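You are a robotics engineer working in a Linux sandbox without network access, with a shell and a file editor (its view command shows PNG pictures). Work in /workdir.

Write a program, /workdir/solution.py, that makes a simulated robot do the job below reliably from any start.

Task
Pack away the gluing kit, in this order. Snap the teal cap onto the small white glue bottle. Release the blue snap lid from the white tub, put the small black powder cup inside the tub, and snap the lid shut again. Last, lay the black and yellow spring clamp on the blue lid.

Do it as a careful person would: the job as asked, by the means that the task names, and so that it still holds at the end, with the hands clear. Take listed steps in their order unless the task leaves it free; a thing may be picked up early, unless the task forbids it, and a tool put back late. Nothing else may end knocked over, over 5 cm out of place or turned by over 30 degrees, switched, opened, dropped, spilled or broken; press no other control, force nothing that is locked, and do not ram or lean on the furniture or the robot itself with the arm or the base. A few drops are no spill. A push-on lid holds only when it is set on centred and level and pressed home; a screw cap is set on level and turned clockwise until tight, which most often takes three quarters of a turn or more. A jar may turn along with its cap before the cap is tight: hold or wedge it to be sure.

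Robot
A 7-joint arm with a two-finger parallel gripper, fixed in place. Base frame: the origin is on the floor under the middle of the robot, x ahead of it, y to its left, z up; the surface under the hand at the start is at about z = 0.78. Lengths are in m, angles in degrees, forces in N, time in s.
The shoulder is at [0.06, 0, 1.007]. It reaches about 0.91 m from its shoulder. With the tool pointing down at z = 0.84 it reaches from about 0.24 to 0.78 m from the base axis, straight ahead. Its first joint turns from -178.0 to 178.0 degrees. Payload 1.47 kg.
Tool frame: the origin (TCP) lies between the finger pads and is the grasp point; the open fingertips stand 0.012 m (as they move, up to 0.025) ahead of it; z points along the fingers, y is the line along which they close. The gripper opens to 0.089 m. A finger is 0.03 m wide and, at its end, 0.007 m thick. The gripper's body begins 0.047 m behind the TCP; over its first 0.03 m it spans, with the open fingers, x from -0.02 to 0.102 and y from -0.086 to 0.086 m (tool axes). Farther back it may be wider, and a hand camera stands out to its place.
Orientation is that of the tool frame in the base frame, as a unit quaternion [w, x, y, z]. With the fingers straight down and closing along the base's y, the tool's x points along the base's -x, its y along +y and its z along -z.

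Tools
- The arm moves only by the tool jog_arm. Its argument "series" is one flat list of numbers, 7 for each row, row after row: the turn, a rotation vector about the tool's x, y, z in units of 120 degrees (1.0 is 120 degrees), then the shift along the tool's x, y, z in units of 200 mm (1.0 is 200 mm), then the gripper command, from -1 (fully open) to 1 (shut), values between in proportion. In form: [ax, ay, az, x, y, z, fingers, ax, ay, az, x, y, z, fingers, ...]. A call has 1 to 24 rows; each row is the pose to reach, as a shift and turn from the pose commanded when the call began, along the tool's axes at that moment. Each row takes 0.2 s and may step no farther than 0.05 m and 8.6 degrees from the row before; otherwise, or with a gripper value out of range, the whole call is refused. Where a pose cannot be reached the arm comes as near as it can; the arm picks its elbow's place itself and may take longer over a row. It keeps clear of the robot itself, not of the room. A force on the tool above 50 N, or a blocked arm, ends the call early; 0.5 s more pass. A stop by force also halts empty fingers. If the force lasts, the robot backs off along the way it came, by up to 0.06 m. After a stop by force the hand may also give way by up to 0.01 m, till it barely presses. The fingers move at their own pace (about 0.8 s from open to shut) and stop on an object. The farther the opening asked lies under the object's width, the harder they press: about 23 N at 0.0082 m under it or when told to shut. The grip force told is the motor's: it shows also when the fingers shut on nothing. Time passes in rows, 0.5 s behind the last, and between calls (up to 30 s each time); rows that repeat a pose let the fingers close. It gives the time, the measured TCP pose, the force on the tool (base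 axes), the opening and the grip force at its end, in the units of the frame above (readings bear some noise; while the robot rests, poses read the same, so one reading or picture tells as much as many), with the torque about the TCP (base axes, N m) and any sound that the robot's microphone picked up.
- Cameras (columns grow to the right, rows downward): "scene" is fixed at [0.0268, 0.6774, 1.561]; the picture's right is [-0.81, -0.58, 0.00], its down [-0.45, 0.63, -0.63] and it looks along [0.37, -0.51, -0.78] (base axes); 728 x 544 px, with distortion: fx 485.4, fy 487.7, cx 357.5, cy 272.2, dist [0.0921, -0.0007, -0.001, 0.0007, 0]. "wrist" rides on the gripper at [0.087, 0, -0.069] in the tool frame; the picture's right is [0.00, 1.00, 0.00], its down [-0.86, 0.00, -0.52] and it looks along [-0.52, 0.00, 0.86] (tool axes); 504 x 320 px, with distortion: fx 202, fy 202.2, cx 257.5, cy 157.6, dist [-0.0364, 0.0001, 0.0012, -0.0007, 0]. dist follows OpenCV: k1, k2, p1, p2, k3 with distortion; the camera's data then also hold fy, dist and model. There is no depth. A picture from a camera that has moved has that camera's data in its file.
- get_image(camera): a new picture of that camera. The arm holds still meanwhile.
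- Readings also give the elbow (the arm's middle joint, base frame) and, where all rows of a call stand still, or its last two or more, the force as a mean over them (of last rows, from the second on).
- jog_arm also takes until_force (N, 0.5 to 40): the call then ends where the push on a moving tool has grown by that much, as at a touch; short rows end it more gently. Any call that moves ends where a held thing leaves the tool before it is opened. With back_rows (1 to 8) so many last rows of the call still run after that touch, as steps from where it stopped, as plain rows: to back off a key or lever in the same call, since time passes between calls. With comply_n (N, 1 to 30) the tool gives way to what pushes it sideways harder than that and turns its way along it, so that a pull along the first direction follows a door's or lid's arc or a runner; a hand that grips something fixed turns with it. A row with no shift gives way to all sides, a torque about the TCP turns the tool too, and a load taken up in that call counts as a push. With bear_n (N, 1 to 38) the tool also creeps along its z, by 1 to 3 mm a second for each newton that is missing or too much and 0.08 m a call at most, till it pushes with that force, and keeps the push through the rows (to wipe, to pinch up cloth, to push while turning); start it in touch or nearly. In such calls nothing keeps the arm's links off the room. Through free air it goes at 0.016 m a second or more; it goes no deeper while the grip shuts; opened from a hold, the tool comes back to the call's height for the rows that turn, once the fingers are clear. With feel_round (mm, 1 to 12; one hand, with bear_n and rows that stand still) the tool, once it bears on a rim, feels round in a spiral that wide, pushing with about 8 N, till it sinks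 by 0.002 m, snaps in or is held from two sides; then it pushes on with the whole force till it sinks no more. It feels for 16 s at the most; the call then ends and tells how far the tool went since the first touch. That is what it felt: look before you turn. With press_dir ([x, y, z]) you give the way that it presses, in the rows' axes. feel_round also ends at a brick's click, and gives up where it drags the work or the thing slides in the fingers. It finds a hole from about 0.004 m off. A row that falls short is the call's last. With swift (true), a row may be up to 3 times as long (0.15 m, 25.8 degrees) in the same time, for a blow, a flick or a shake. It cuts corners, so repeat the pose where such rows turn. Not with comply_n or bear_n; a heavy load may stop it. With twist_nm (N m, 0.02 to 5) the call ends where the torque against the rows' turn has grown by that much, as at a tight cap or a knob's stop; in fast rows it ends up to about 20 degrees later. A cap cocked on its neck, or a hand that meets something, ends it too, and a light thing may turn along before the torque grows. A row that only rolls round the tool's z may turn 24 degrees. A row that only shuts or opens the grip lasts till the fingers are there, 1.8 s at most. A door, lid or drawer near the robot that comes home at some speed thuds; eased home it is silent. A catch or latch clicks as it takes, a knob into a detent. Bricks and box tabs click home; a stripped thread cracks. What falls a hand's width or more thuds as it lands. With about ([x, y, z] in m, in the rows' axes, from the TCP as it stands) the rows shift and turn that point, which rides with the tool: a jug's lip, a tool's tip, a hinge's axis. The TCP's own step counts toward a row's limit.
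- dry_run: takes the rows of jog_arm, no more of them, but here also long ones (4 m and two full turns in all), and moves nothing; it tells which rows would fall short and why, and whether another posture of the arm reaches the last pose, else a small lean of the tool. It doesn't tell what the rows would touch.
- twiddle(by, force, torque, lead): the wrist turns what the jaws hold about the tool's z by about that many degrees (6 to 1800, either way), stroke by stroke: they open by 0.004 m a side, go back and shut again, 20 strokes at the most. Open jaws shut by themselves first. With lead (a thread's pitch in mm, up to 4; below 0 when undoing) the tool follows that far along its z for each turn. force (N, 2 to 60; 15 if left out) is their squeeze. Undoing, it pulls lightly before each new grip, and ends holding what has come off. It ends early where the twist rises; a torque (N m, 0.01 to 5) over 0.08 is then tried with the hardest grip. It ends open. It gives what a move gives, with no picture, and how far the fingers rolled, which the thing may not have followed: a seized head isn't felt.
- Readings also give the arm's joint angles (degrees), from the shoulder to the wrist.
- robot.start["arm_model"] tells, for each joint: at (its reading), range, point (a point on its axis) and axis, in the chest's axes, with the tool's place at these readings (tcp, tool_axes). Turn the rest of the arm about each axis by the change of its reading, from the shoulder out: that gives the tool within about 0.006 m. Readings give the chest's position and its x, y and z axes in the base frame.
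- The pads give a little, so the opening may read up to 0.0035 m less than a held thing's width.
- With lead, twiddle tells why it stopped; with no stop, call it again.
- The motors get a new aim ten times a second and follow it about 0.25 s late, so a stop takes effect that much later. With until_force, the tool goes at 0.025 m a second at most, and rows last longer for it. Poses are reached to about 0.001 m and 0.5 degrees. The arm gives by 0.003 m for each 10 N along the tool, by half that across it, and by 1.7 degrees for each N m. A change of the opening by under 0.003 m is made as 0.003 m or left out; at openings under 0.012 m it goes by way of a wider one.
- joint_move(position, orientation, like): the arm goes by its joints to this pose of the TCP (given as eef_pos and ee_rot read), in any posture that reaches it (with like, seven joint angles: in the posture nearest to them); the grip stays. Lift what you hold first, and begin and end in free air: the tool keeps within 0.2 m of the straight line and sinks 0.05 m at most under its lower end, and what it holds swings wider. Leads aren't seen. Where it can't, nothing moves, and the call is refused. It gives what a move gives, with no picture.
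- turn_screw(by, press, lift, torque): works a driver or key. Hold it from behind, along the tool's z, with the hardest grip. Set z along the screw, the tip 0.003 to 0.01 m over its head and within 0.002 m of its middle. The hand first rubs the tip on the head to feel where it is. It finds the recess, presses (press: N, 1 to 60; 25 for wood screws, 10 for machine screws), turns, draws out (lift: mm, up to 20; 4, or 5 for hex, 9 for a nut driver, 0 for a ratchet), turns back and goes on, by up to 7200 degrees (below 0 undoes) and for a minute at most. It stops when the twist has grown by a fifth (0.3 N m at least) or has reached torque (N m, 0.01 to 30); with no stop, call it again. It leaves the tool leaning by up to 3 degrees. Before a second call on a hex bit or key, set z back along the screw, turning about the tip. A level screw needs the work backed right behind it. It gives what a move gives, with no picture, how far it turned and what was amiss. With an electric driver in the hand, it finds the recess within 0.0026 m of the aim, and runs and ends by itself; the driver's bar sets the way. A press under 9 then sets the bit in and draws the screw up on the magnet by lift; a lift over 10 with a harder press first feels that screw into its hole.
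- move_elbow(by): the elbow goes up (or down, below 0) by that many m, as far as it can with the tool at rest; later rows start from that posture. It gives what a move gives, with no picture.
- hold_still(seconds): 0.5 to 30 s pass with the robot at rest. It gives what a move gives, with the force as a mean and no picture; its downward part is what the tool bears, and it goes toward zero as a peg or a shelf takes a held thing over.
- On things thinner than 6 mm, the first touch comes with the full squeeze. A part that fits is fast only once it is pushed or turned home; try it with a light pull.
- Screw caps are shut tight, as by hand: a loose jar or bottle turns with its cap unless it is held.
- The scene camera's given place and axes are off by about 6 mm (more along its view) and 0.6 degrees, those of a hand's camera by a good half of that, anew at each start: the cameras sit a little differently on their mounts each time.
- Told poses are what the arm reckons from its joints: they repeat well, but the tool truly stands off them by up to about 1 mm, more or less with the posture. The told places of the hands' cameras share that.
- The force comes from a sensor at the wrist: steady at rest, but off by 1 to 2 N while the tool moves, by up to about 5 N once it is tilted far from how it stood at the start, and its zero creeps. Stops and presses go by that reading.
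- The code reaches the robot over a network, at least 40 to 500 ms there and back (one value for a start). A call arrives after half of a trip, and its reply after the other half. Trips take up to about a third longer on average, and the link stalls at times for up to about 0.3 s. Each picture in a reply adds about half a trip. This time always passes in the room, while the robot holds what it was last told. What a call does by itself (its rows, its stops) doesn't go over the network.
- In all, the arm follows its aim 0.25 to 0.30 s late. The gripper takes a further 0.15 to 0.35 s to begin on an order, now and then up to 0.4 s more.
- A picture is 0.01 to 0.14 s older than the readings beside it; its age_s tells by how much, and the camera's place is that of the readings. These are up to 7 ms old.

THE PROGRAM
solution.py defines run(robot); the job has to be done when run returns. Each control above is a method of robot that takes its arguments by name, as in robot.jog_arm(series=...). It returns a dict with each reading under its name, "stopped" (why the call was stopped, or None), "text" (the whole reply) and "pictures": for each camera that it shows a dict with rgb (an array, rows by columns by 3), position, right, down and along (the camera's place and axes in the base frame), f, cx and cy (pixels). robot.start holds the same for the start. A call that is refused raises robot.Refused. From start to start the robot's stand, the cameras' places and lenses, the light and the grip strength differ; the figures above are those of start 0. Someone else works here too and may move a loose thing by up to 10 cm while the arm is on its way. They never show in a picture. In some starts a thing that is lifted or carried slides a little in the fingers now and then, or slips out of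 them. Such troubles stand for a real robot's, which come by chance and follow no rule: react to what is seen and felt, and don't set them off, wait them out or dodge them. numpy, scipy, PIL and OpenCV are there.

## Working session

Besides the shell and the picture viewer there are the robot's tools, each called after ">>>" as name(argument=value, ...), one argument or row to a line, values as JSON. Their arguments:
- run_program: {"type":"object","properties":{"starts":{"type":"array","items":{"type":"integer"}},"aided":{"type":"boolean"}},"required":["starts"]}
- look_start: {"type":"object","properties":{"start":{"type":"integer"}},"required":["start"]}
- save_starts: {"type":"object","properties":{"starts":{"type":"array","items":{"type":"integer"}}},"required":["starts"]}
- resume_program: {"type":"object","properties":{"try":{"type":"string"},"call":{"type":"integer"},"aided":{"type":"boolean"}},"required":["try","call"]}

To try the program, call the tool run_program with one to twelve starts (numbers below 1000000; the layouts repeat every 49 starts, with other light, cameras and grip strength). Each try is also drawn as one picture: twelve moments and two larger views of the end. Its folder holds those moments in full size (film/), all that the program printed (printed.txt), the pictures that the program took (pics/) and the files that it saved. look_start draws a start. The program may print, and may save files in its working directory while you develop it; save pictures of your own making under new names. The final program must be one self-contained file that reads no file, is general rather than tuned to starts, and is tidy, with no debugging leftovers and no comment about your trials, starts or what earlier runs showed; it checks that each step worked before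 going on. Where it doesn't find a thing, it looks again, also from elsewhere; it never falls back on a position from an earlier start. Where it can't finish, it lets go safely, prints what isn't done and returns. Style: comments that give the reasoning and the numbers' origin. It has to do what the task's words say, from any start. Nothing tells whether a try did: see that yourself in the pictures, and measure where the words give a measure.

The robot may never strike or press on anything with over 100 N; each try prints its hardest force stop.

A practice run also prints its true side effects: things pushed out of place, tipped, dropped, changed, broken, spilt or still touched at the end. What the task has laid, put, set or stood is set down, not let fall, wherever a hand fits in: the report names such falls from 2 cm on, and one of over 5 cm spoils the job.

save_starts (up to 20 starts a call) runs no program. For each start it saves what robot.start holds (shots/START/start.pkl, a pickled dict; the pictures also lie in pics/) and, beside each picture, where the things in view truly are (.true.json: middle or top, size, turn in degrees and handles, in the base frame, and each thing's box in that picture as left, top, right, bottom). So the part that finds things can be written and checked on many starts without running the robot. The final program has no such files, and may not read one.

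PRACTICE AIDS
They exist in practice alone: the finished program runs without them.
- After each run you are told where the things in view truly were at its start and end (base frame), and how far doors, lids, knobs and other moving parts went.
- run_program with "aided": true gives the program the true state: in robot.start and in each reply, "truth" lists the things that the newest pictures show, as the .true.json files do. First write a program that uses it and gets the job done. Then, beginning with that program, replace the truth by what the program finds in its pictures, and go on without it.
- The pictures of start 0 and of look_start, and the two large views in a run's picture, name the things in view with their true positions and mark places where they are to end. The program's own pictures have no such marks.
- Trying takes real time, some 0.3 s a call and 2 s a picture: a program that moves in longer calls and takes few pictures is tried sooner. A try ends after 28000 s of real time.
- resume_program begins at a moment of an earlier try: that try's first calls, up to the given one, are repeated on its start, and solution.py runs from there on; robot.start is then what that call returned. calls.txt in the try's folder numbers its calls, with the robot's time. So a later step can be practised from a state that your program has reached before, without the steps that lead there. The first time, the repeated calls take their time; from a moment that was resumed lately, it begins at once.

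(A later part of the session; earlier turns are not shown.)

```bash
cd /workdir; python3 - <<'E'
import json,pickle,numpy as np,cv2
seen={}
for s in range(60):
    for c in ('scene','wrist'):
        for t in json.load(open(f'shots/{s}/pics/000_{c}.true.json'))['things']:
            if t['name'] in('glue cap','bracket box'): print(s,c,t)
E
python3 - <<'E'
import cv2,numpy as np
for k in range(2):
    ims=[cv2.imread(f'/workdir/shots/{s}/pics/000_scene.png') for s in range(2+k*6,8+k*6)]
    print([i.shape for i in ims])
    ims=[cv2.resize(i,(728,544)) for i in ims]
    cv2.imwrite(f'/workdir/pics/m{k}.png',np.vstack([np.hstack(ims[:3]),np.hstack(ims[3:])]))
E
```

```text
4 scene {'name': 'glue cap', 'centre': [0.608, 0.029, 0.794], 'size': [0.014, 0.014, 0.028], 'yaw': -45.0, 'tilt': 0, 'foot_top_z': [0.78, 0.808], 'box': [249, 183, 255, 195]}
4 wrist {'name': 'glue cap', 'centre': [0.608, 0.029, 0.794], 'size': [0.014, 0.014, 0.028], 'yaw': -45.0, 'tilt': 0, 'foot_top_z': [0.78, 0.808], 'box': [258, 186, 264, 198]}
5 scene {'name': 'glue cap', 'centre': [0.643, 0.064, 0.794], 'size': [0.014, 0.014, 0.028], 'yaw': -45.0, 'tilt': 0, 'foot_top_z': [0.78, 0.808], 'box': [284, 215, 290, 228]}
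5 wrist {'name': 'glue cap', 'centre': [0.643, 0.064, 0.794], 'size': [0.014, 0.014, 0.028], 'yaw': -45.0, 'tilt': 0, 'foot_top_z': [0.78, 0.808], 'box': [332, 180, 340, 191]}
6 scene {'name': 'bracket box', 'centre': [0.399, 0.654, 0.8], 'size': [0.04, 0.07, 0.04], 'yaw': -37.0, 'tilt': 0, 'foot_top_z': [0.78, 0.82], 'box': [416, 102, 461, 143]}
6 wrist {'name': 'bracket box', 'centre': [0.399, 0.654, 0.8], 'size': [0.04, 0.07, 0.04], 'yaw': -37.0, 'tilt': 0, 'foot_top_z': [0.78, 0.82], 'box': [362, 108, 408, 146]}
8 scene {'name': 'glue cap', 'centre': [0.573, 0.064, 0.794], 'size': [0.014, 0.014, 0.028], 'yaw': -45.0, 'tilt': 0, 'foot_top_z': [0.78, 0.808], 'box': [302, 193, 308, 206]}
8 wrist {'name': 'glue cap', 'centre': [0.573, 0.064, 0.794], 'size': [0.014, 0.014, 0.028], 'yaw': -45.0, 'tilt': 0, 'foot_top_z': [0.78, 0.808], 'box': [172, 125, 180, 134]}
10 scene {'name': 'glue cap', 'centre': [0.643, 0.064, 0.794], 'size': [0.014, 0.014, 0.028], 'yaw': -45.0, 'tilt': 0, 'foot_top_z': [0.78, 0.808], 'box': [198, 270, 207, 285]}
10 wrist {'name': 'glue cap', 'centre': [0.643, 0.064, 0.794], 'size': [0.014, 0.014, 0.028], 'yaw': -45.0, 'tilt': 0, 'foot_top_z': [0.78, 0.808], 'box': [225, 197, 230, 207]}
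11 scene {'name': 'bracket box', 'centre': [0.399, 0.654, 0.8], 'size': [0.04, 0.07, 0.04], 'yaw': -37.0, 'tilt': 0, 'foot_top_z': [0.78, 0.82], 'box': [490, 153, 534, 184]}
11 wrist {'name': 'bracket box', 'centre': [0.399, 0.654, 0.8], 'size': [0.04, 0.07, 0.04], 'yaw': -37.0, 'tilt': 0, 'foot_top_z': [0.78, 0.82], 'box': [366, 88, 413, 128]}
13 scene {'name': 'glue cap', 'centre': [0.573, 0.064, 0.794], 'size': [0.014, 0.014, 0.028], 'yaw': -45.0, 'tilt': 0, 'foot_top_z': [0.78, 0.808], 'box': [346, 457, 357, 481]}
13 wrist {'name': 'glue cap', 'centre': [0.573, 0.064, 0.794], 'size': [0.014, 0.014, 0.028], 'yaw': -45.0, 'tilt': 0, 'foot_top_z': [0.78, 0.808], 'box': [330, 135, 338, 144]}
14 scene {'name': 'glue cap', 'centre': [0.608, 0.029, 0.794], 'size': [0.014, 0.014, 0.028], 'yaw': -45.0, 'tilt': 0, 'foot_top_z': [0.78, 0.808], 'box': [373, 455, 382, 470]}
14 wrist {'name': 'glue cap', 'centre': [0.608, 0.029, 0.794], 'size': [0.014, 0.014, 0.028], 'yaw': -45.0, 'tilt': 0, 'foot_top_z': [0.78, 0.808], 'box': [323, 185, 331, 196]}
15 scene {'name': 'glue cap', 'centre': [0.643, 0.064, 0.794], 'size': [0.014, 0.014, 0.028], 'yaw': -45.0, 'tilt': 0, 'foot_top_z': [0.78, 0.808], 'box': [319, 452, 327, 466]}
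15 wrist {'name': 'glue cap', 'centre': [0.643, 0.064, 0.794], 'size': [0.014, 0.014, 0.028], 'yaw': -45.0, 'tilt': 0, 'foot_top_z': [0.78, 0.808], 'box': [278, 185, 285, 196]}
16 scene {'name': 'glue cap', 'centre': [0.608, -0.042, 0.794], 'size': [0.014, 0.014, 0.028], 'yaw': -45.0, 'tilt': 0, 'foot_top_z': [0.78, 0.808], 'box': [168, 333, 180, 350]}
16 wrist {'name': 'glue cap', 'centre': [0.608, -0.042, 0.794], 'size': [0.014, 0.014, 0.028], 'yaw': -45.0, 'tilt': 0, 'foot_top_z': [0.78, 0.808], 'box': [244, 180, 249, 190]}
17 scene {'name': 'bracket box', 'centre': [0.364, 0.69, 0.8], 'size': [0.04, 0.07, 0.04], 'yaw': -37.0, 'tilt': 0, 'foot_top_z': [0.78, 0.82], 'box': [663, 255, 726, 302]}
17 wrist {'name': 'bracket box', 'centre': [0.364, 0.69, 0.8], 'size': [0.04, 0.07, 0.04], 'yaw': -37.0, 'tilt': 0, 'foot_top_z': [0.78, 0.82], 'box': [365, 154, 409, 184]}
18 scene {'name': 'glue cap', 'centre': [0.573, 0.064, 0.794], 'size': [0.014, 0.014, 0.028], 'yaw': -45.0, 'tilt': 0, 'foot_top_z': [0.78, 0.808], 'box': [235, 213, 242, 226]}
18 wrist {'name': 'glue cap', 'centre': [0.573, 0.064, 0.794], 'size': [0.014, 0.014, 0.028], 'yaw': -45.0, 'tilt': 0, 'foot_top_z': [0.78, 0.808], 'box': [257, 150, 262, 161]}
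19 scene {'name': 'glue cap', 'centre': [0.608, 0.029, 0.794], 'size': [0.014, 0.014, 0.028], 'yaw': -45.0, 'tilt': 0, 'foot_top_z': [0.78, 0.808], 'box': [238, 199, 246, 212]}
19 wrist {'name': 'glue cap', 'centre': [0.608, 0.029, 0.794], 'size': [0.014, 0.014, 0.028], 'yaw': -45.0, 'tilt': 0, 'foot_top_z': [0.78, 0.808], 'box': [236, 183, 241, 195]}
21 scene {'name': 'glue cap', 'centre': [0.608, -0.042, 0.794], 'size': [0.014, 0.014, 0.028], 'yaw': -45.0, 'tilt': 0, 'foot_top_z': [0.78, 0.808], 'box': [372, 199, 377, 211]}
21 wrist {'name': 'glue cap', 'centre': [0.608, -0.042, 0.794], 'size': [0.014, 0.014, 0.028], 'yaw': -45.0, 'tilt': 0, 'foot_top_z': [0.78, 0.808], 'box': [246, 176, 251, 186]}
22 scene {'name': 'glue cap', 'centre': [0.573, -0.007, 0.794], 'size': [0.014, 0.014, 0.028], 'yaw': -45.0, 'tilt': 0, 'foot_top_z': [0.78, 0.808], 'box': [236, 204, 244, 218]}
22 wrist {'name': 'glue cap', 'centre': [0.573, -0.007, 0.794], 'size': [0.014, 0.014, 0.028], 'yaw': -45.0, 'tilt': 0, 'foot_top_z': [0.78, 0.808], 'box': [255, 150, 259, 159]}
26 scene {'name': 'glue cap', 'centre': [0.573, -0.007, 0.794], 'size': [0.014, 0.014, 0.028], 'yaw': -45.0, 'tilt': 0, 'foot_top_z': [0.78, 0.808], 'box': [252, 218, 258, 232]}
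26 wrist {'name': 'glue cap', 'centre': [0.573, -0.007, 0.794], 'size': [0.014, 0.014, 0.028], 'yaw': -45.0, 'tilt': 0, 'foot_top_z': [0.78, 0.808], 'box': [304, 149, 312, 159]}
27 scene {'name': 'bracket box', 'centre': [0.364, 0.76, 0.8], 'size': [0.04, 0.07, 0.04], 'yaw': -37.0, 'tilt': 0, 'foot_top_z': [0.78, 0.82], 'box': [629, 214, 675, 248]}
27 wrist {'name': 'bracket box', 'centre': [0.364, 0.76, 0.8], 'size': [0.04, 0.07, 0.04], 'yaw': -37.0, 'tilt': 0, 'foot_top_z': [0.78, 0.82], 'box': [374, 145, 417, 176]}
29 scene {'name': 'glue cap', 'centre': [0.573, -0.007, 0.794], 'size': [0.014, 0.014, 0.028], 'yaw': -45.0, 'tilt': 0, 'foot_top_z': [0.78, 0.808], 'box': [154, 398, 167, 419]}
29 wrist {'name': 'glue cap', 'centre': [0.573, -0.007, 0.794], 'size': [0.014, 0.014, 0.028], 'yaw': -45.0, 'tilt': 0, 'foot_top_z': [0.78, 0.808], 'box': [266, 157, 271, 169]}
30 scene {'name': 'glue cap', 'centre': [0.573, 0.064, 0.794], 'size': [0.014, 0.014, 0.028], 'yaw': -45.0, 'tilt': 0, 'foot_top_z': [0.78, 0.808], 'box': [192, 314, 203, 331]}
30 wrist {'name': 'glue cap', 'centre': [0.573, 0.064, 0.794], 'size': [0.014, 0.014, 0.028], 'yaw': -45.0, 'tilt': 0, 'foot_top_z': [0.78, 0.808], 'box': [222, 174, 228, 183]}
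32 scene {'name': 'glue cap', 'centre': [0.573, -0.007, 0.794], 'size': [0.014, 0.014, 0.028], 'yaw': -45.0, 'tilt': 0, 'foot_top_z': [0.78, 0.808], 'box': [179, 309, 190, 326]}
32 wrist {'name': 'glue cap', 'centre': [0.573, -0.007, 0.794], 'size': [0.014, 0.014, 0.028], 'yaw': -45.0, 'tilt': 0, 'foot_top_z': [0.78, 0.808], 'box': [272, 149, 277, 159]}
36 scene {'name': 'glue cap', 'centre': [0.608, 0.029, 0.794], 'size': [0.014, 0.014, 0.028], 'yaw': -45.0, 'tilt': 0, 'foot_top_z': [0.78, 0.808], 'box': [141, 391, 155, 411]}
36 wrist {'name': 'glue cap', 'centre': [0.608, 0.029, 0.794], 'size': [0.014, 0.014, 0.028], 'yaw': -45.0, 'tilt': 0, 'foot_top_z': [0.78, 0.808], 'box': [175, 159, 184, 169]}
37 scene {'name': 'glue cap', 'centre': [0.573, 0.064, 0.794], 'size': [0.014, 0.014, 0.028], 'yaw': -45.0, 'tilt': 0, 'foot_top_z': [0.78, 0.808], 'box': [334, 223, 339, 237]}
37 wrist {'name': 'glue cap', 'centre': [0.573, 0.064, 0.794], 'size': [0.014, 0.014, 0.028], 'yaw': -45.0, 'tilt': 0, 'foot_top_z': [0.78, 0.808], 'box': [265, 173, 270, 184]}
38 scene {'name': 'glue cap', 'centre': [0.608, 0.029, 0.794], 'size': [0.014, 0.014, 0.028], 'yaw': -45.0, 'tilt': 0, 'foot_top_z': [0.78, 0.808], 'box': [362, 460, 372, 476]}
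38 wrist {'name': 'glue cap', 'centre': [0.608, 0.029, 0.794], 'size': [0.014, 0.014, 0.028], 'yaw': -45.0, 'tilt': 0, 'foot_top_z': [0.78, 0.808], 'box': [133, 181, 143, 192]}
39 scene {'name': 'glue cap', 'centre': [0.608, 0.028, 0.794], 'size': [0.014, 0.014, 0.028], 'yaw': -45.0, 'tilt': 0, 'foot_top_z': [0.78, 0.808], 'box': [155, 336, 168, 352]}
39 wrist {'name': 'glue cap', 'centre': [0.608, 0.028, 0.794], 'size': [0.014, 0.014, 0.028], 'yaw': -45.0, 'tilt': 0, 'foot_top_z': [0.78, 0.808], 'box': [182, 180, 191, 192]}
40 scene {'name': 'glue cap', 'centre': [0.608, 0.029, 0.794], 'size': [0.014, 0.014, 0.028], 'yaw': -45.0, 'tilt': 0, 'foot_top_z': [0.78, 0.808], 'box': [367, 473, 377, 488]}
40 wrist {'name': 'glue cap', 'centre': [0.608, 0.029, 0.794], 'size': [0.014, 0.014, 0.028], 'yaw': -45.0, 'tilt': 0, 'foot_top_z': [0.78, 0.808], 'box': [272, 188, 277, 199]}
43 scene {'name': 'glue cap', 'centre': [0.608, 0.029, 0.794], 'size': [0.014, 0.014, 0.028], 'yaw': -45.0, 'tilt': 0, 'foot_top_z': [0.78, 0.808], 'box': [155, 372, 168, 391]}
43 wrist {'name': 'glue cap', 'centre': [0.608, 0.029, 0.794], 'size': [0.014, 0.014, 0.028], 'yaw': -45.0, 'tilt': 0, 'foot_top_z': [0.78, 0.808], 'box': [220, 179, 226, 189]}
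44 scene {'name': 'glue cap', 'centre': [0.608, 0.029, 0.794], 'size': [0.014, 0.014, 0.028], 'yaw': -45.0, 'tilt': 0, 'foot_top_z': [0.78, 0.808], 'box': [482, 476, 496, 501]}
44 wrist {'name': 'glue cap', 'centre': [0.608, 0.029, 0.794], 'size': [0.014, 0.014, 0.028], 'yaw': -45.0, 'tilt': 0, 'foot_top_z': [0.78, 0.808], 'box': [238, 163, 243, 171]}
47 scene {'name': 'glue cap', 'centre': [0.608, 0.029, 0.794], 'size': [0.014, 0.014, 0.028], 'yaw': -45.0, 'tilt': 0, 'foot_top_z': [0.78, 0.808], 'box': [247, 220, 254, 233]}
47 wrist {'name': 'glue cap', 'centre': [0.608, 0.029, 0.794], 'size': [0.014, 0.014, 0.028], 'yaw': -45.0, 'tilt': 0, 'foot_top_z': [0.78, 0.808], 'box': [305, 170, 312, 181]}
49 scene {'name': 'glue cap', 'centre': [0.643, 0.064, 0.794], 'size': [0.014, 0.014, 0.028], 'yaw': -45.0, 'tilt': 0, 'foot_top_z': [0.78, 0.808], 'box': [413, 236, 419, 251]}
49 wrist {'name': 'glue cap', 'centre': [0.643, 0.064, 0.794], 'size': [0.014, 0.014, 0.028], 'yaw': -45.0, 'tilt': 0, 'foot_top_z': [0.78, 0.808], 'box': [288, 184, 294, 194]}
50 scene {'name': 'bracket box', 'centre': [0.399, 0.654, 0.8], 'size': [0.04, 0.07, 0.04], 'yaw': -37.0, 'tilt': 0, 'foot_top_z': [0.78, 0.82], 'box': [573, 223, 619, 251]}
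50 wrist {'name': 'bracket box', 'centre': [0.399, 0.654, 0.8], 'size': [0.04, 0.07, 0.04], 'yaw': -37.0, 'tilt': 0, 'foot_top_z': [0.78, 0.82], 'box': [336, 115, 376, 151]}
51 scene {'name': 'glue cap', 'centre': [0.573, -0.007, 0.794], 'size': [0.014, 0.014, 0.028], 'yaw': -45.0, 'tilt': 0, 'foot_top_z': [0.78, 0.808], 'box': [417, 236, 423, 251]}
51 wrist {'name': 'glue cap', 'centre': [0.573, -0.007, 0.794], 'size': [0.014, 0.014, 0.028], 'yaw': -45.0, 'tilt': 0, 'foot_top_z': [0.78, 0.808], 'box': [154, 149, 164, 159]}
53 scene {'name': 'glue cap', 'centre': [0.608, 0.029, 0.794], 'size': [0.014, 0.014, 0.028], 'yaw': -45.0, 'tilt': 0, 'foot_top_z': [0.78, 0.808], 'box': [177, 304, 190, 321]}
53 wrist {'name': 'glue cap', 'centre': [0.608, 0.029, 0.794], 'size': [0.014, 0.014, 0.028], 'yaw': -45.0, 'tilt': 0, 'foot_top_z': [0.78, 0.808], 'box': [211, 179, 218, 189]}
55 scene {'name': 'glue cap', 'centre': [0.608, -0.042, 0.794], 'size': [0.014, 0.014, 0.028], 'yaw': -45.0, 'tilt': 0, 'foot_top_z': [0.78, 0.808], 'box': [238, 198, 246, 210]}
55 wrist {'name': 'glue cap', 'centre': [0.608, -0.042, 0.794], 'size': [0.014, 0.014, 0.028], 'yaw': -45.0, 'tilt': 0, 'foot_top_z': [0.78, 0.808], 'box': [267, 187, 273, 198]}
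59 scene {'name': 'glue cap', 'centre': [0.643, 0.064, 0.794], 'size': [0.014, 0.014, 0.028], 'yaw': -45.0, 'tilt': 0, 'foot_top_z': [0.78, 0.808], 'box': [239, 222, 246, 236]}
59 wrist {'name': 'glue cap', 'centre': [0.643, 0.064, 0.794], 'size': [0.014, 0.014, 0.028], 'yaw': -45.0, 'tilt': 0, 'foot_top_z': [0.78, 0.808], 'box': [281, 181, 287, 192]}
[(544, 728, 3), (544, 728, 3), (544, 728, 3), (544, 728, 3), (544, 728, 3), (544, 728, 3)]
[(544, 728, 3), (544, 728, 3), (544, 728, 3), (544, 728, 3), (544, 728, 3), (544, 728, 3)]
```

View /workdir/pics/m0.png

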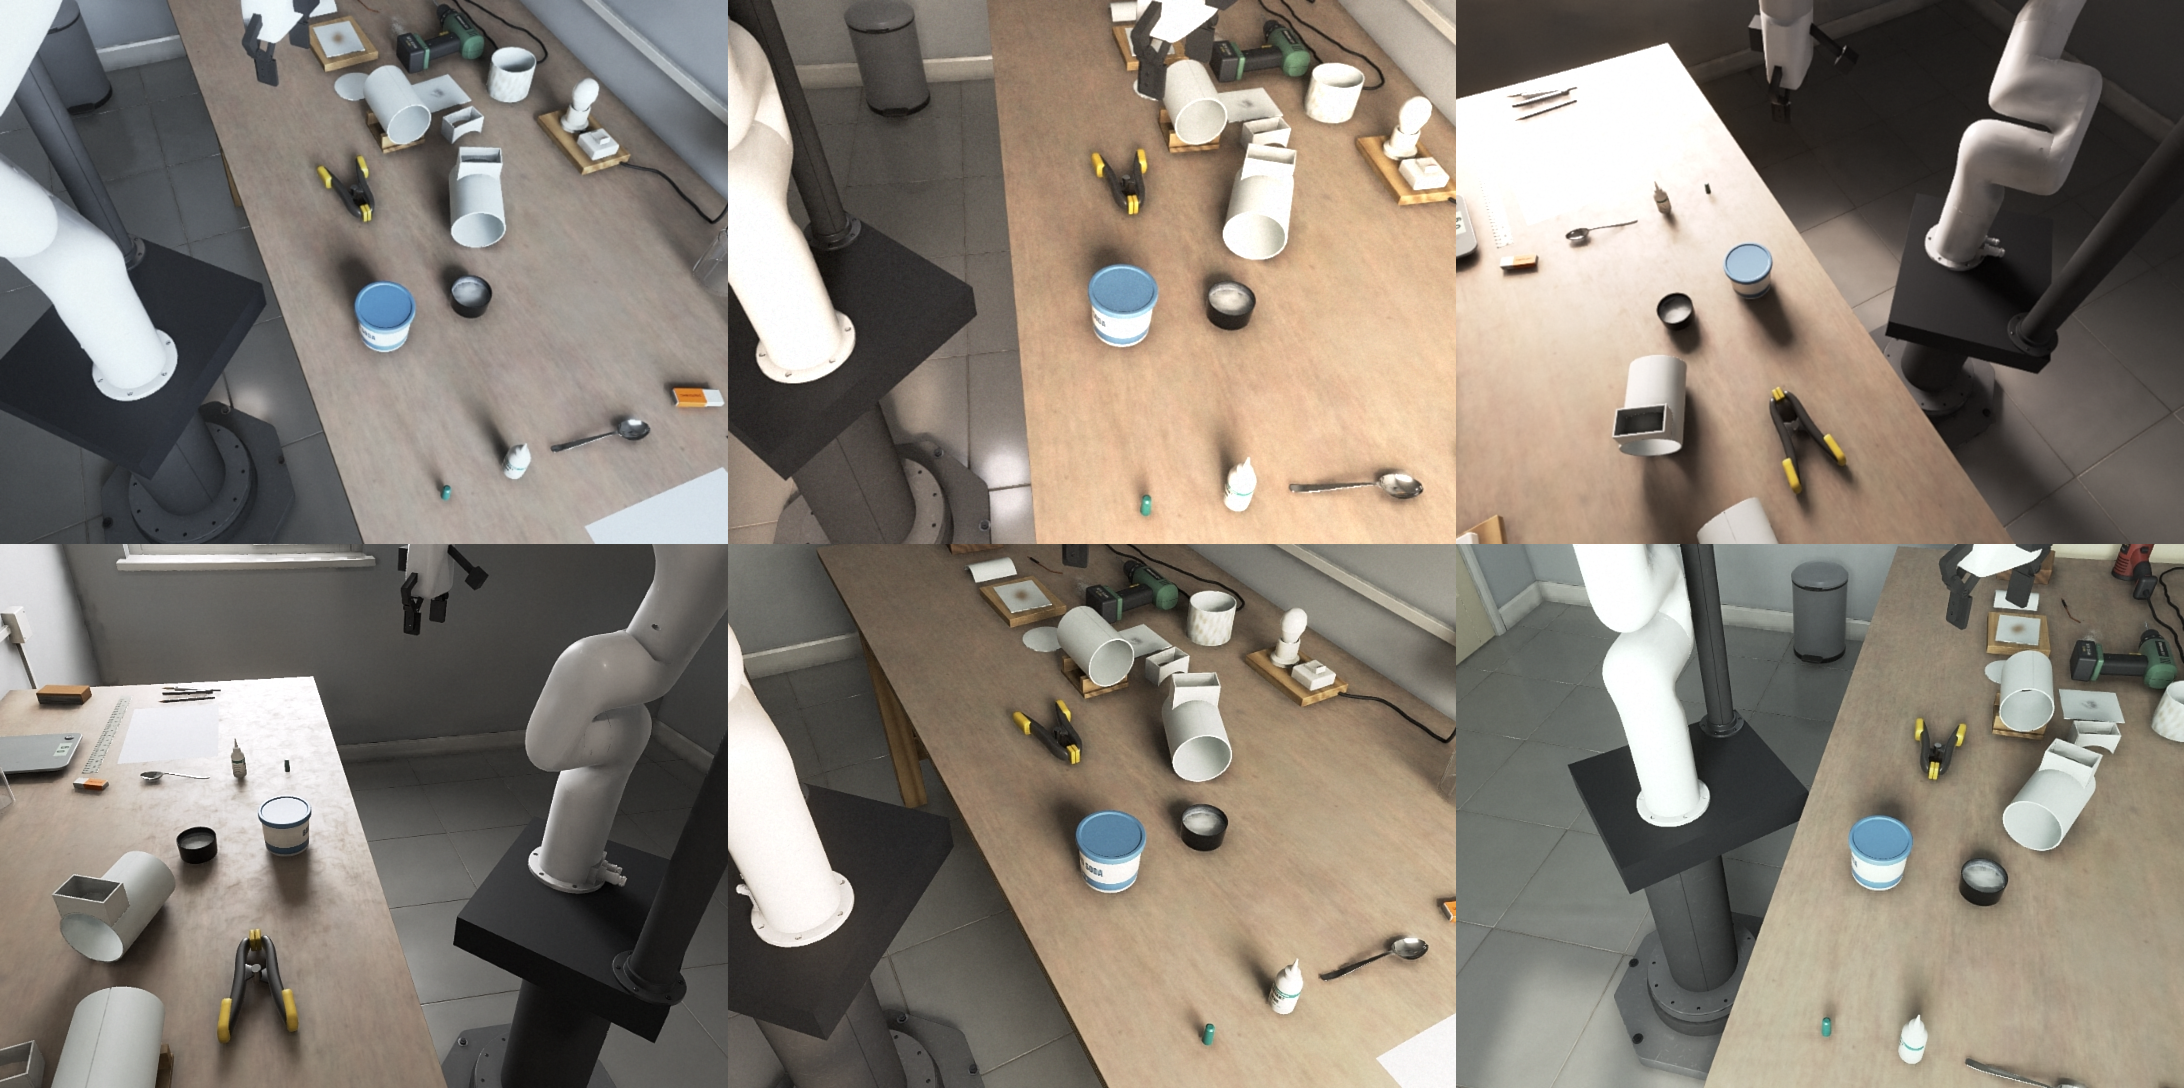

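```bash
cd /workdir; cat > lib0.py <<'E'
import numpy as np, cv2, pickle
from scipy.spatial.transform import Rotation as Rot
def quat2R(q): return Rot.from_quat([q[1],q[2],q[3],q[0]]).as_matrix()
def R2quat(R):
    q=Rot.from_matrix(R).as_quat(); return [q[3],q[0],q[1],q[2]]
DOWN=np.diag([-1.,1,-1])
def ori(yaw=0,pitch=0,roll=0):
    # yaw about base z; pitch>0 tips the fingers forward (away from the camera side)
    return Rot.from_euler('z',yaw,degrees=True).as_matrix()@Rot.from_euler('y',-pitch,degrees=True).as_matrix()@Rot.from_euler('x',roll,degrees=True).as_matrix()@DOWN
class Arm:
    def __init__(s,robot):
        s.r=robot; s.last=robot.start; s.g=-1.; s.n=0
        s.sync()
    def sync(s):
        s.p=np.array(s.last['eef_pos']); s.R=quat2R(s.last['ee_rot'])
    def gcmd(s,w): return float(np.clip(1-2*w/0.089,-1,1))
    def go(s,p=None,R=None,w=None,step=0.045,ang=8,hold=0,**kw):
        p=s.p if p is None else np.array(p,float); R=s.R if R is None else R
        if w is not None: s.g=s.gcmd(w)
        rv=Rot.from_matrix(s.R.T@R).as_rotvec()
        n=int(max(1,np.ceil(np.linalg.norm(p-s.p)/step),np.ceil(np.degrees(np.linalg.norm(rv))/ang)))
        poses=[(s.p+(p-s.p)*i/n,s.R@Rot.from_rotvec(rv*i/n).as_matrix()) for i in range(1,n+1)]+[(p,R)]*hold
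        return s.path(poses,**kw)
    def path(s,poses,**kw):
        while poses:
            c,poses=poses[:24],poses[24:]
            ser=[]
            for p,R in c:
                ser+=list(np.degrees(Rot.from_matrix(s.R.T@R).as_rotvec())/120)+list(s.R.T@(p-s.p)/0.2)+[s.g]
            s.last=s.r.jog_arm(series=[float(x) for x in ser],**kw)
            s.p,s.R=c[-1]
            if s.last['stopped']:
                s.sync(); break
        return s.last
    def show(s,tag=''):
        print('--',tag,s.last['text'].replace('\n',' | '))
    def pic(s,name,cam='wrist'):
        r=s.r.get_image(camera=cam); p=r['pictures'][cam]
        pickle.dump((p,{k:v for k,v in r.items() if k!='pictures'},{k:v for k,v in s.last.items() if k!='pictures'}),open(name+'.pkl','wb'))
        cv2.imwrite(name+'.png',p['rgb'][...,::-1])
        return p
def truth(r,name):
    for t in r['truth']:
        if t['name']==name: return t
E
cat lib0.py > solution.py; cat >> solution.py <<'E'
def run(robot):
    a=Arm(robot)
    print(robot.start.get('truth'))
    tub=np.array([.438,.226,.85]); cap=np.array([.608,.029,.8]); bot=np.array([.679,.099,.866]); cup=np.array([.544,.333,.81]); cl=np.array([.285,.495,.80])
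    a.go([.42,.226,1.0],ori(0)); a.show(); print(a.last.keys(), list(a.last.get('pictures',{})))
    a.pic('over')
    a.go(tub+[0.0,0,.04],ori(0)); a.pic('tub0')
    a.go(tub+[0.0,0,.04],ori(-60)); a.pic('tub1')
    a.go(tub+[0.0,0,.04],ori(60)); a.pic('tub2')
    a.go(tub+[0.0,0,.04],ori(120)); a.pic('tub3')
    a.go(tub+[0.0,0,.1],ori(0))
    a.go(tub+[-0.07,0,.03],ori(0,25)); a.pic('tub4')
    a.go(tub+[-0.07,0,.1],ori(0))
    a.go(cup+[0,0,.13],ori(0));
    a.go(cup+[0,0,.04],ori(0)); a.pic('cup0')
    a.go(cup+[0,0,.17],ori(0));
    a.go(cl+[0,0,.18],ori(45));
    a.go(cl+[0,0,.06],ori(45)); a.pic('clamp0')
    a.go(cl+[0,0,.2],ori(45));
    a.go(cap+[0,0,.2],ori(0));
    a.go(cap+[0,0,.02],ori(0)); a.pic('cap0')
    a.go(cap+[0,0,.13],ori(0));
    a.go(bot+[0,0,.06],ori(0));
    a.go(bot+[0,0,.0],ori(0)); a.pic('bot0'); a.show()
    a.go(bot+[0,0,.1],ori(0));
E
```

```text
(no output)
```

>>> run_program(
  starts=[14],
  aided=true,
)

```text
start 14: the program ran to its end; ended at 41 s after 30 calls; force stops 0; side effects: none; picture: runs/005_start14/film.png
truly, at the start (base frame, m): instant glue bottle middle [0.679, 0.099, 0.823], turned -45.0 degrees; soda tub middle [0.438, 0.226, 0.815], turned -45.0 degrees; small powder cup middle [0.544, 0.333, 0.796], turned -45.0 degrees; spring clamp middle [0.285, 0.495, 0.792], turned -45.0 degrees; tub lid middle [0.438, 0.226, 0.848], turned -45.0 degrees; glue cap middle [0.608, 0.029, 0.794], turned -45.0 degrees
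truly, at the end (base frame, m): instant glue bottle middle [0.679, 0.099, 0.823], turned -45.0 degrees; soda tub middle [0.438, 0.226, 0.815], turned -45.0 degrees; small powder cup middle [0.544, 0.333, 0.796], turned -45.0 degrees; spring clamp middle [0.285, 0.495, 0.792], turned -45.0 degrees; tub lid middle [0.438, 0.226, 0.848], turned -45.0 degrees; teaspoon middle [0.774, 0.188, 0.787], turned 37.0 degrees; eraser middle [0.884, 0.304, 0.786], turned 25.0 degrees; glue cap middle [0.608, 0.029, 0.794], turned -45.0 degrees; pipe lamp body middle [0.494, 0.508, 0.836], turned -69.0 degrees; glass jar middle [0.961, 0.453, 0.837], turned -45.0 degrees; glass jar middle [0.894, 0.541, 0.837], turned -45.0 degrees; paper sheet middle [0.958, 0.039, 0.78], its own corners [[0.778, 0.067, 0.78], [0.992, -0.139, 0.78], [1.138, 0.012, 0.78], [0.924, 0.218, 0.78]], 100% lying open; kitchen scale tare button middle [1.078, 0.222, 0.799], slid to -0.0 (shut 0.0, open 0.002); kitchen scale middle [1.099, 0.322, 0.789], turned -45.0 degrees; steel ruler middle [1.082, 0.121, 0.78], turned -46.0 degrees; test lamp holder cord middle [0.803, 0.713, 0.798]
truly, parts that move: kitchen scale tare button slides from 0 (shut) to 2 (open) mm: -0 at the start, -0 to -0 on the way, -0 at the end
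[{'name': 'instant glue bottle', 'centre': [0.679, 0.099, 0.823], 'size': [0.028, 0.028, 0.086], 'yaw': -45.0, 'tilt': 0, 'foot_top_z': [0.78, 0.866]}, {'name': 'soda tub', 'centre': [0.438, 0.226, 0.815], 'size': [0.084, 0.084, 0.069], 'yaw': -45.0, 'tilt': 0, 'foot_top_z': [0.78, 0.849]}, {'name': 'small powder cup', 'centre': [0.544, 0.333, 0.796], 'size': [0.064, 0.064, 0.033], 'yaw': -45.0, 'tilt': 0, 'foot_top_z': [0.78, 0.813]}, {'name': 'spring clamp', 'centre': [0.285, 0.495, 0.792], 'size': [0.152, 0.043, 0.023], 'yaw': -45.0, 'tilt': 2, 'foot_top_z': [0.779, 0.806], 'handles': [[0.244, 0.506, 0.791]]}, {'name': 'tub lid', 'centre': [0.438, 0.226, 0.848], 'size': [0.092, 0.092, 0.01], 'yaw': -45.0, 'tilt': 0, 'foot_top_z': [0.843, 0.853]}, {'name': 'glue cap', 'centre': [0.608, 0.029, 0.794], 'size': [0.014, 0.014, 0.028], 'yaw': -45.0, 'tilt': 0, 'foot_top_z': [0.78, 0.808]}]
--  time_s: 3.1 | eef_pos: [0.4208, 0.2245, 0.9998] | ee_rot: [0.0, 0.001, 1.0, 0.0] | wrist_force: [-0.3, -0.1, -0.1] | torque: [0.01, -0.03, -0.01] | grip_width: 0.0888 | grasp_force: 0.1 | joint angles: [-70.7, -69.4, 63.4, 116.2, 59.0, 102.7, 164.8] | elbow: [0.016, 0.266, 1.132] | joints allow a turn about the tool's z of: [10.0, -360.0] | chest position: [-0.0, 0.0002, 1.0068] | chest axes: [[1.0, 0.0, 0.0], [0.0, 1.0, 0.0], [0.0, 0.0, 1.0]]
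dict_keys(['stopped', 'text', 'time_s', 'eef_pos', 'ee_rot', 'wrist_force', 'torque', 'grip_width', 'grasp_force', 'joint angles', 'elbow', "joints allow a turn about the tool's z of", 'chest position', 'chest axes', 'truth', 'pictures']) []
--  time_s: 39.5 | eef_pos: [0.702, 0.2954, 0.8657] | ee_rot: [0.0, -0.365, 0.931, -0.001] | wrist_force: [-0.1, 0.2, 0.4] | torque: [-0.03, 0.0, 0.0] | grip_width: 0.0888 | grasp_force: 0.0 | joint angles: [26.2, 59.7, -3.6, 42.6, 3.0, 77.7, 161.0] | elbow: [0.312, 0.1201, 1.109] | joints allow a turn about the tool's z of: [20.0, -350.0] | chest position: [-0.0001, 0.0002, 1.0068] | chest axes: [[1.0, 0.0, 0.0], [0.0, 1.0, 0.0], [0.0, 0.0, 1.0]]
```

```bash
cd /workdir; ls runs/005_start14 runs/005_start14/*/; cat runs/005_start14/calls.txt | cut -c1-300; python3 - <<'E'
import pickle
for s in range(0,60):
    d=pickle.load(open(f'shots/{s}/start.pkl','rb')); print(s,d['eef_pos'],d['joint angles'],d['elbow'])
E
```

```text
runs/005_start14:
bot0.pkl
bot0.png
calls.txt
cap0.pkl
cap0.png
clamp0.pkl
clamp0.png
cup0.pkl
cup0.png
film
film.png
over.pkl
over.png
pics
printed.txt
solution.py
tub0.pkl
tub0.png
tub1.pkl
tub1.png
tub2.pkl
tub2.png
tub3.pkl
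tub3.png
tub4.pkl
tub4.png

runs/005_start14/film/:
00_0s.png
01_5s.png
02_5s.png
03_10s.png
04_16s.png
05_23s.png
06_23s.png
07_28s.png
08_34s.png
09_40s.png
10_40s.png
11_41s.png

runs/005_start14/pics/:
000_scene.json
000_scene.png
000_wrist.json
000_wrist.png
002_wrist.json
002_wrist.png
005_wrist.json
005_wrist.png
007_wrist.json
007_wrist.png
009_wrist.json
009_wrist.png
012_wrist.json
012_wrist.png
016_wrist.json
016_wrist.png
021_wrist.json
021_wrist.png
026_wrist.json
026_wrist.png
031_wrist.json
031_wrist.png
036_wrist.json
036_wrist.png
1 3.1 s jog_arm
2 3.2 s get_image
3 5.2 s jog_arm
4 5.2 s get_image
5 6.5 s jog_arm
6 6.5 s get_image
7 10.2 s jog_arm
8 10.2 s get_image
9 12.4 s jog_arm
10 12.5 s get_image
11 16.1 s jog_arm
12 18.7 s jog_arm
13 18.8 s get_image
14 20.2 s jog_arm
15 22.5 s jog_arm
16 24.2 s jog_arm
17 24.3 s get_image
18 25.7 s jog_arm
19 27.7 s jog_arm
20 28.9 s jog_arm
21 29.0 s get_image
22 30.4 s jog_arm
23 33.5 s jog_arm
24 35.1 s jog_arm
25 35.1 s get_image
26 36.3 s jog_arm
27 38.5 s jog_arm
28 39.5 s jog_arm
29 39.6 s get_image
30 40.6 s jog_arm
0 [0.353, 0.2634, 1.127] [42.1, -15.2, -0.1, 106.4, 0.0, 88.7, -138.1] [0.0412, -0.018, 1.304]
1 [0.2281, 0.359, 1.1211] [64.4, -14.9, 0.4, 107.1, 0.1, 87.8, -115.2] [0.0491, -0.022, 1.3041]
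2 [0.1591, 0.3794, 1.0845] [75.0, -16.7, 0.3, 114.8, 0.1, 82.0, -104.8] [0.051, -0.033, 1.303]
3 [0.3874, 0.3676, 1.1077] [47.5, 3.4, 0.9, 89.8, -0.1, 86.8, -131.6] [0.1071, 0.052, 1.2961]
4 [0.4101, 0.0224, 1.0625] [82.1, -52.0, -50.1, 122.2, -37.4, 95.8, -138.7] [0.071, -0.214, 1.2139]
5 [0.434, -0.1186, 1.0823] [-35.4, -17.4, 14.9, 115.1, 4.5, 81.7, 158.2] [0.0359, 0.0341, 1.3019]
6 [0.3307, 0.3849, 1.1208] [52.5, -0.5, 2.4, 92.3, 0.0, 88.2, -125.2] [0.0891, 0.0411, 1.3]
7 [0.3514, 0.364, 1.1258] [49.0, -1.1, 2.3, 92.1, 0.0, 89.0, -128.7] [0.089, 0.037, 1.3012]
8 [0.4686, 0.2553, 1.1666] [25.3, 4.5, 7.2, 78.5, -0.6, 97.0, -147.6] [0.1251, 0.0379, 1.2949]
9 [0.3472, 0.3061, 1.1552] [46.7, -9.0, 0.1, 95.6, 0.0, 93.4, -133.2] [0.064, 0.0051, 1.3049]
10 [0.3651, 0.1414, 1.1088] [66.8, -32.3, -29.5, 118.5, -15.2, 90.3, -138.8] [0.0371, -0.119, 1.2792]
11 [0.3626, 0.3924, 1.1315] [52.2, 5.1, 0.2, 83.8, 0.0, 91.1, -127.6] [0.1082, 0.0621, 1.294]
12 [0.3755, 0.2913, 1.0826] [42.5, -9.5, 0.2, 108.3, 0.0, 81.3, -137.4] [0.0619, 0.002, 1.305]
13 [0.456, -0.1119, 1.1423] [-48.5, -12.9, 27.7, 99.9, 6.0, 91.5, 158.7] [0.065, 0.0309, 1.3029]
14 [0.386, -0.1342, 1.0849] [-93.6, -44.1, 47.0, 119.1, 30.8, 93.8, 126.2] [0.109, 0.175, 1.242]
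15 [0.4441, 0.0112, 1.0658] [80.1, -43.1, -54.8, 117.0, -33.9, 91.1, -146.7] [0.072, -0.1829, 1.2421]
16 [0.3903, -0.0177, 1.0986] [-90.7, -60.8, 45.5, 117.7, 41.1, 108.3, 131.1] [0.0999, 0.237, 1.1819]
17 [0.209, 0.409, 1.0967] [69.0, -8.2, 0.9, 104.5, 0.1, 83.7, -110.2] [0.063, 0.0101, 1.304]
18 [0.4499, 0.0616, 1.0759] [85.6, -37.9, -55.3, 114.1, -30.4, 89.7, -143.1] [0.0911, -0.1589, 1.2569]
19 [0.4063, 0.0645, 1.0695] [82.9, -46.1, -48.3, 121.5, -32.6, 92.6, -136.6] [0.0762, -0.19, 1.2349]
20 [0.3607, -0.035, 1.1446] [-95.8, -60.4, 39.3, 112.2, 37.9, 115.9, 124.8] [0.1168, 0.2299, 1.1869]
21 [0.3912, -0.0216, 1.1118] [79.9, -55.7, -45.0, 115.6, -37.5, 106.4, -141.7] [0.058, -0.2241, 1.203]
22 [0.4091, -0.0087, 1.153] [-87.8, -49.1, 46.4, 105.1, 35.5, 109.4, 140.1] [0.09, 0.199, 1.226]
23 [0.389, 0.3659, 1.0922] [48.0, 2.9, 0.0, 93.0, 0.0, 84.1, -132.1] [0.1048, 0.0502, 1.2971]
24 [0.3474, 0.3057, 1.1584] [46.5, -8.8, 0.2, 94.8, 0.0, 93.9, -133.3] [0.0649, 0.005, 1.3051]
25 [0.3449, 0.1275, 1.1526] [65.7, -34.4, -26.3, 112.8, -14.6, 98.4, -138.7] [0.029, -0.125, 1.2751]
26 [0.448, -0.1126, 1.0833] [-42.9, -15.8, 22.7, 112.7, 6.1, 81.9, 158.3] [0.0499, 0.037, 1.3022]
27 [0.2258, 0.4581, 1.1067] [69.3, 2.3, 0.9, 91.4, 0.0, 86.3, -109.9] [0.082, 0.06, 1.298]
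28 [0.3016, 0.1078, 1.1607] [61.3, -41.5, -20.3, 116.7, -13.5, 102.6, -137.1] [0.0009, -0.147, 1.2591]
29 [0.4327, -0.0265, 1.0783] [75.2, -45.8, -52.6, 116.4, -34.8, 94.6, -150.4] [0.052, -0.192, 1.2341]
30 [0.33, 0.1541, 1.1584] [58.5, -31.4, -18.6, 112.2, -9.7, 97.8, -138.9] [0.0172, -0.103, 1.2832]
31 [0.3022, 0.3506, 1.1636] [54.0, -7.2, 1.2, 92.4, 0.2, 94.7, -124.8] [0.068, 0.0131, 1.304]
32 [0.4244, -0.0458, 1.133] [-89.9, -44.9, 49.7, 107.0, 33.6, 103.2, 138.6] [0.1001, 0.183, 1.2389]
33 [0.2165, 0.3828, 1.1163] [67.1, -11.8, 0.6, 105.0, 0.1, 86.8, -112.4] [0.0561, -0.008, 1.305]
34 [0.4689, 0.2552, 1.1578] [21.6, 3.9, 11.0, 80.9, -0.7, 95.3, -147.6] [0.1229, 0.0361, 1.2958]
35 [0.3713, 0.2848, 1.1616] [41.5, -8.1, 0.8, 93.7, 0.1, 94.5, -137.5] [0.067, 0.0081, 1.3039]
36 [0.4484, 0.2015, 1.0946] [39.2, -8.0, -10.8, 104.5, -1.5, 83.3, -151.3] [0.0739, -0.0009, 1.304]
37 [0.389, 0.0429, 1.0848] [76.1, -47.3, -43.5, 122.1, -30.6, 95.2, -139.8] [0.0502, -0.1931, 1.234]
38 [0.4145, 0.2891, 1.0683] [38.8, -4.4, 0.4, 105.3, -0.1, 79.0, -141.0] [0.083, 0.0191, 1.3029]
39 [0.4252, 0.182, 1.0614] [78.5, -20.3, -43.8, 115.5, -14.2, 79.7, -140.9] [0.0819, -0.072, 1.295]
40 [0.3924, -0.0103, 1.0702] [73.3, -52.9, -46.4, 123.8, -35.5, 97.0, -144.0] [0.0357, -0.2141, 1.2129]
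41 [0.3961, 0.3413, 1.0828] [42.5, 0.1, 2.9, 97.7, 0.0, 82.1, -134.5] [0.097, 0.0379, 1.2999]
42 [0.3703, 0.3844, 1.1284] [51.0, 4.7, 0.1, 84.8, 0.0, 90.6, -128.9] [0.1078, 0.0592, 1.295]
43 [0.3745, 0.1136, 1.1238] [68.6, -34.1, -32.9, 115.7, -17.8, 93.7, -140.8] [0.04, -0.129, 1.2739]
44 [0.3937, 0.0737, 1.1679] [83.9, -39.0, -42.4, 104.3, -26.2, 104.9, -138.8] [0.079, -0.1569, 1.259]
45 [0.3674, 0.3876, 1.1199] [51.3, 4.4, 0.2, 86.6, 0.0, 89.0, -128.5] [0.107, 0.0592, 1.2951]
46 [0.2105, 0.3367, 1.1476] [64.5, -19.0, 1.1, 106.4, 0.4, 92.6, -114.5] [0.0391, -0.0407, 1.301]
47 [0.4375, -0.0865, 1.0741] [-94.6, -44.6, 55.5, 114.9, 35.4, 93.5, 133.9] [0.1181, 0.1809, 1.236]
48 [0.2086, 0.3104, 1.1299] [63.6, -24.4, 0.6, 113.7, 0.2, 90.7, -115.9] [0.027, -0.0651, 1.296]
49 [0.3908, -0.028, 1.1308] [71.0, -47.8, -43.2, 112.8, -31.4, 103.7, -149.5] [0.0321, -0.193, 1.2318]
50 [0.3024, 0.4309, 1.1456] [60.4, 5.8, 0.3, 80.6, 0.0, 93.6, -119.4] [0.1, 0.071, 1.293]
51 [0.4371, 0.2105, 1.101] [42.2, -9.0, -11.8, 104.4, -1.9, 84.3, -149.3] [0.071, -0.004, 1.3041]
52 [0.1241, 0.3437, 1.1167] [79.2, -24.0, 0.2, 115.7, 0.1, 88.3, -100.6] [0.0461, -0.0699, 1.296]
53 [0.3666, 0.1374, 1.13] [69.1, -32.0, -30.7, 114.2, -15.8, 94.1, -138.8] [0.0431, -0.119, 1.2789]
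54 [0.3861, -0.0655, 1.1472] [-35.4, -27.4, 16.7, 111.8, 7.6, 94.4, 160.1] [-0.0048, 0.0638, 1.2899]
55 [0.3845, -0.0738, 1.0813] [-33.9, -29.6, 15.7, 124.5, 7.7, 84.2, 159.0] [-0.016, 0.0678, 1.2871]
56 [0.2778, 0.314, 1.065] [55.1, -18.8, 0.1, 119.8, 0.0, 79.0, -124.9] [0.0341, -0.037, 1.301]
57 [0.1818, 0.4919, 1.1204] [75.6, 7.1, 0.5, 83.2, 0.0, 89.8, -103.9] [0.081, 0.086, 1.2909]
58 [0.2682, 0.3283, 1.098] [57.3, -17.1, 0.2, 112.9, 0.1, 84.2, -122.5] [0.0401, -0.0299, 1.3021]
59 [0.4336, 0.0037, 1.0799] [78.1, -44.2, -52.1, 116.3, -33.4, 93.8, -147.0] [0.0629, -0.1859, 1.24]
```

View /workdir/runs/005_start14/film.png

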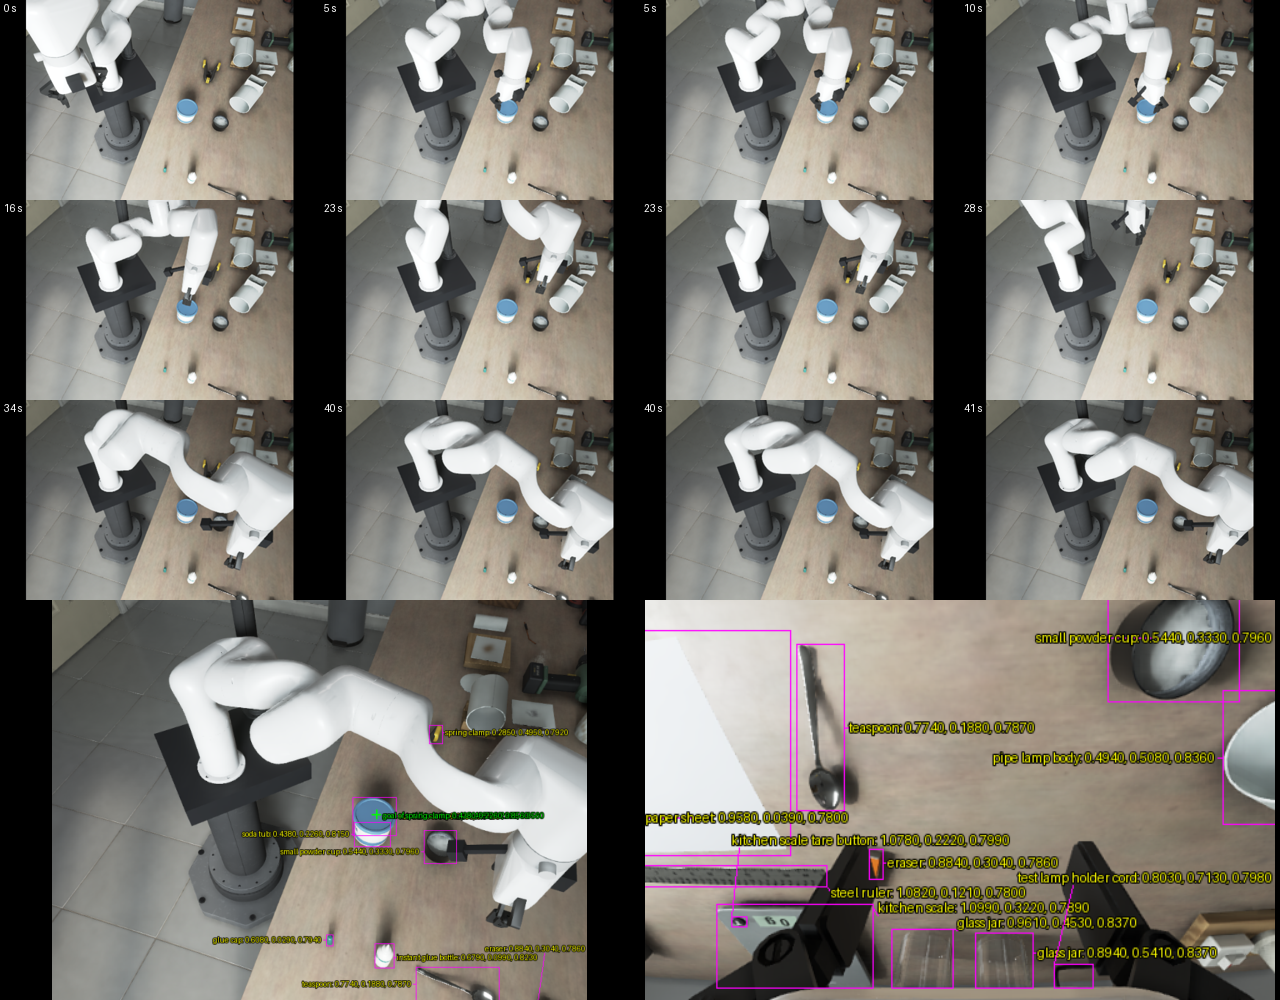

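```bash
cd /workdir; cat > mont.py <<'E'
import sys,cv2,numpy as np
# mont.py out cols scale files...
out,cols,sc=sys.argv[1],int(sys.argv[2]),float(sys.argv[3])
ims=[cv2.imread(f) for f in sys.argv[4:]]
ims=[cv2.resize(i,None,fx=sc,fy=sc,interpolation=cv2.INTER_CUBIC) for i in ims]
for i,f in zip(ims,sys.argv[4:]): cv2.putText(i,'/'.join(f.split('/')[-2:]),(4,14),0,.45,(0,255,255),1)
h=max(i.shape[0] for i in ims); w=max(i.shape[1] for i in ims)
rows=-(-len(ims)//cols); M=np.zeros((rows*h,cols*w,3),np.uint8)
for k,i in enumerate(ims): M[k//cols*h:k//cols*h+i.shape[0],k%cols*w:k%cols*w+i.shape[1]]=i
cv2.imwrite(out,M)
E
python3 mont.py pics/a.png 2 1.8 runs/005_start14/{over,tub0,tub1,tub3}.png
```

```text
(no output)
```

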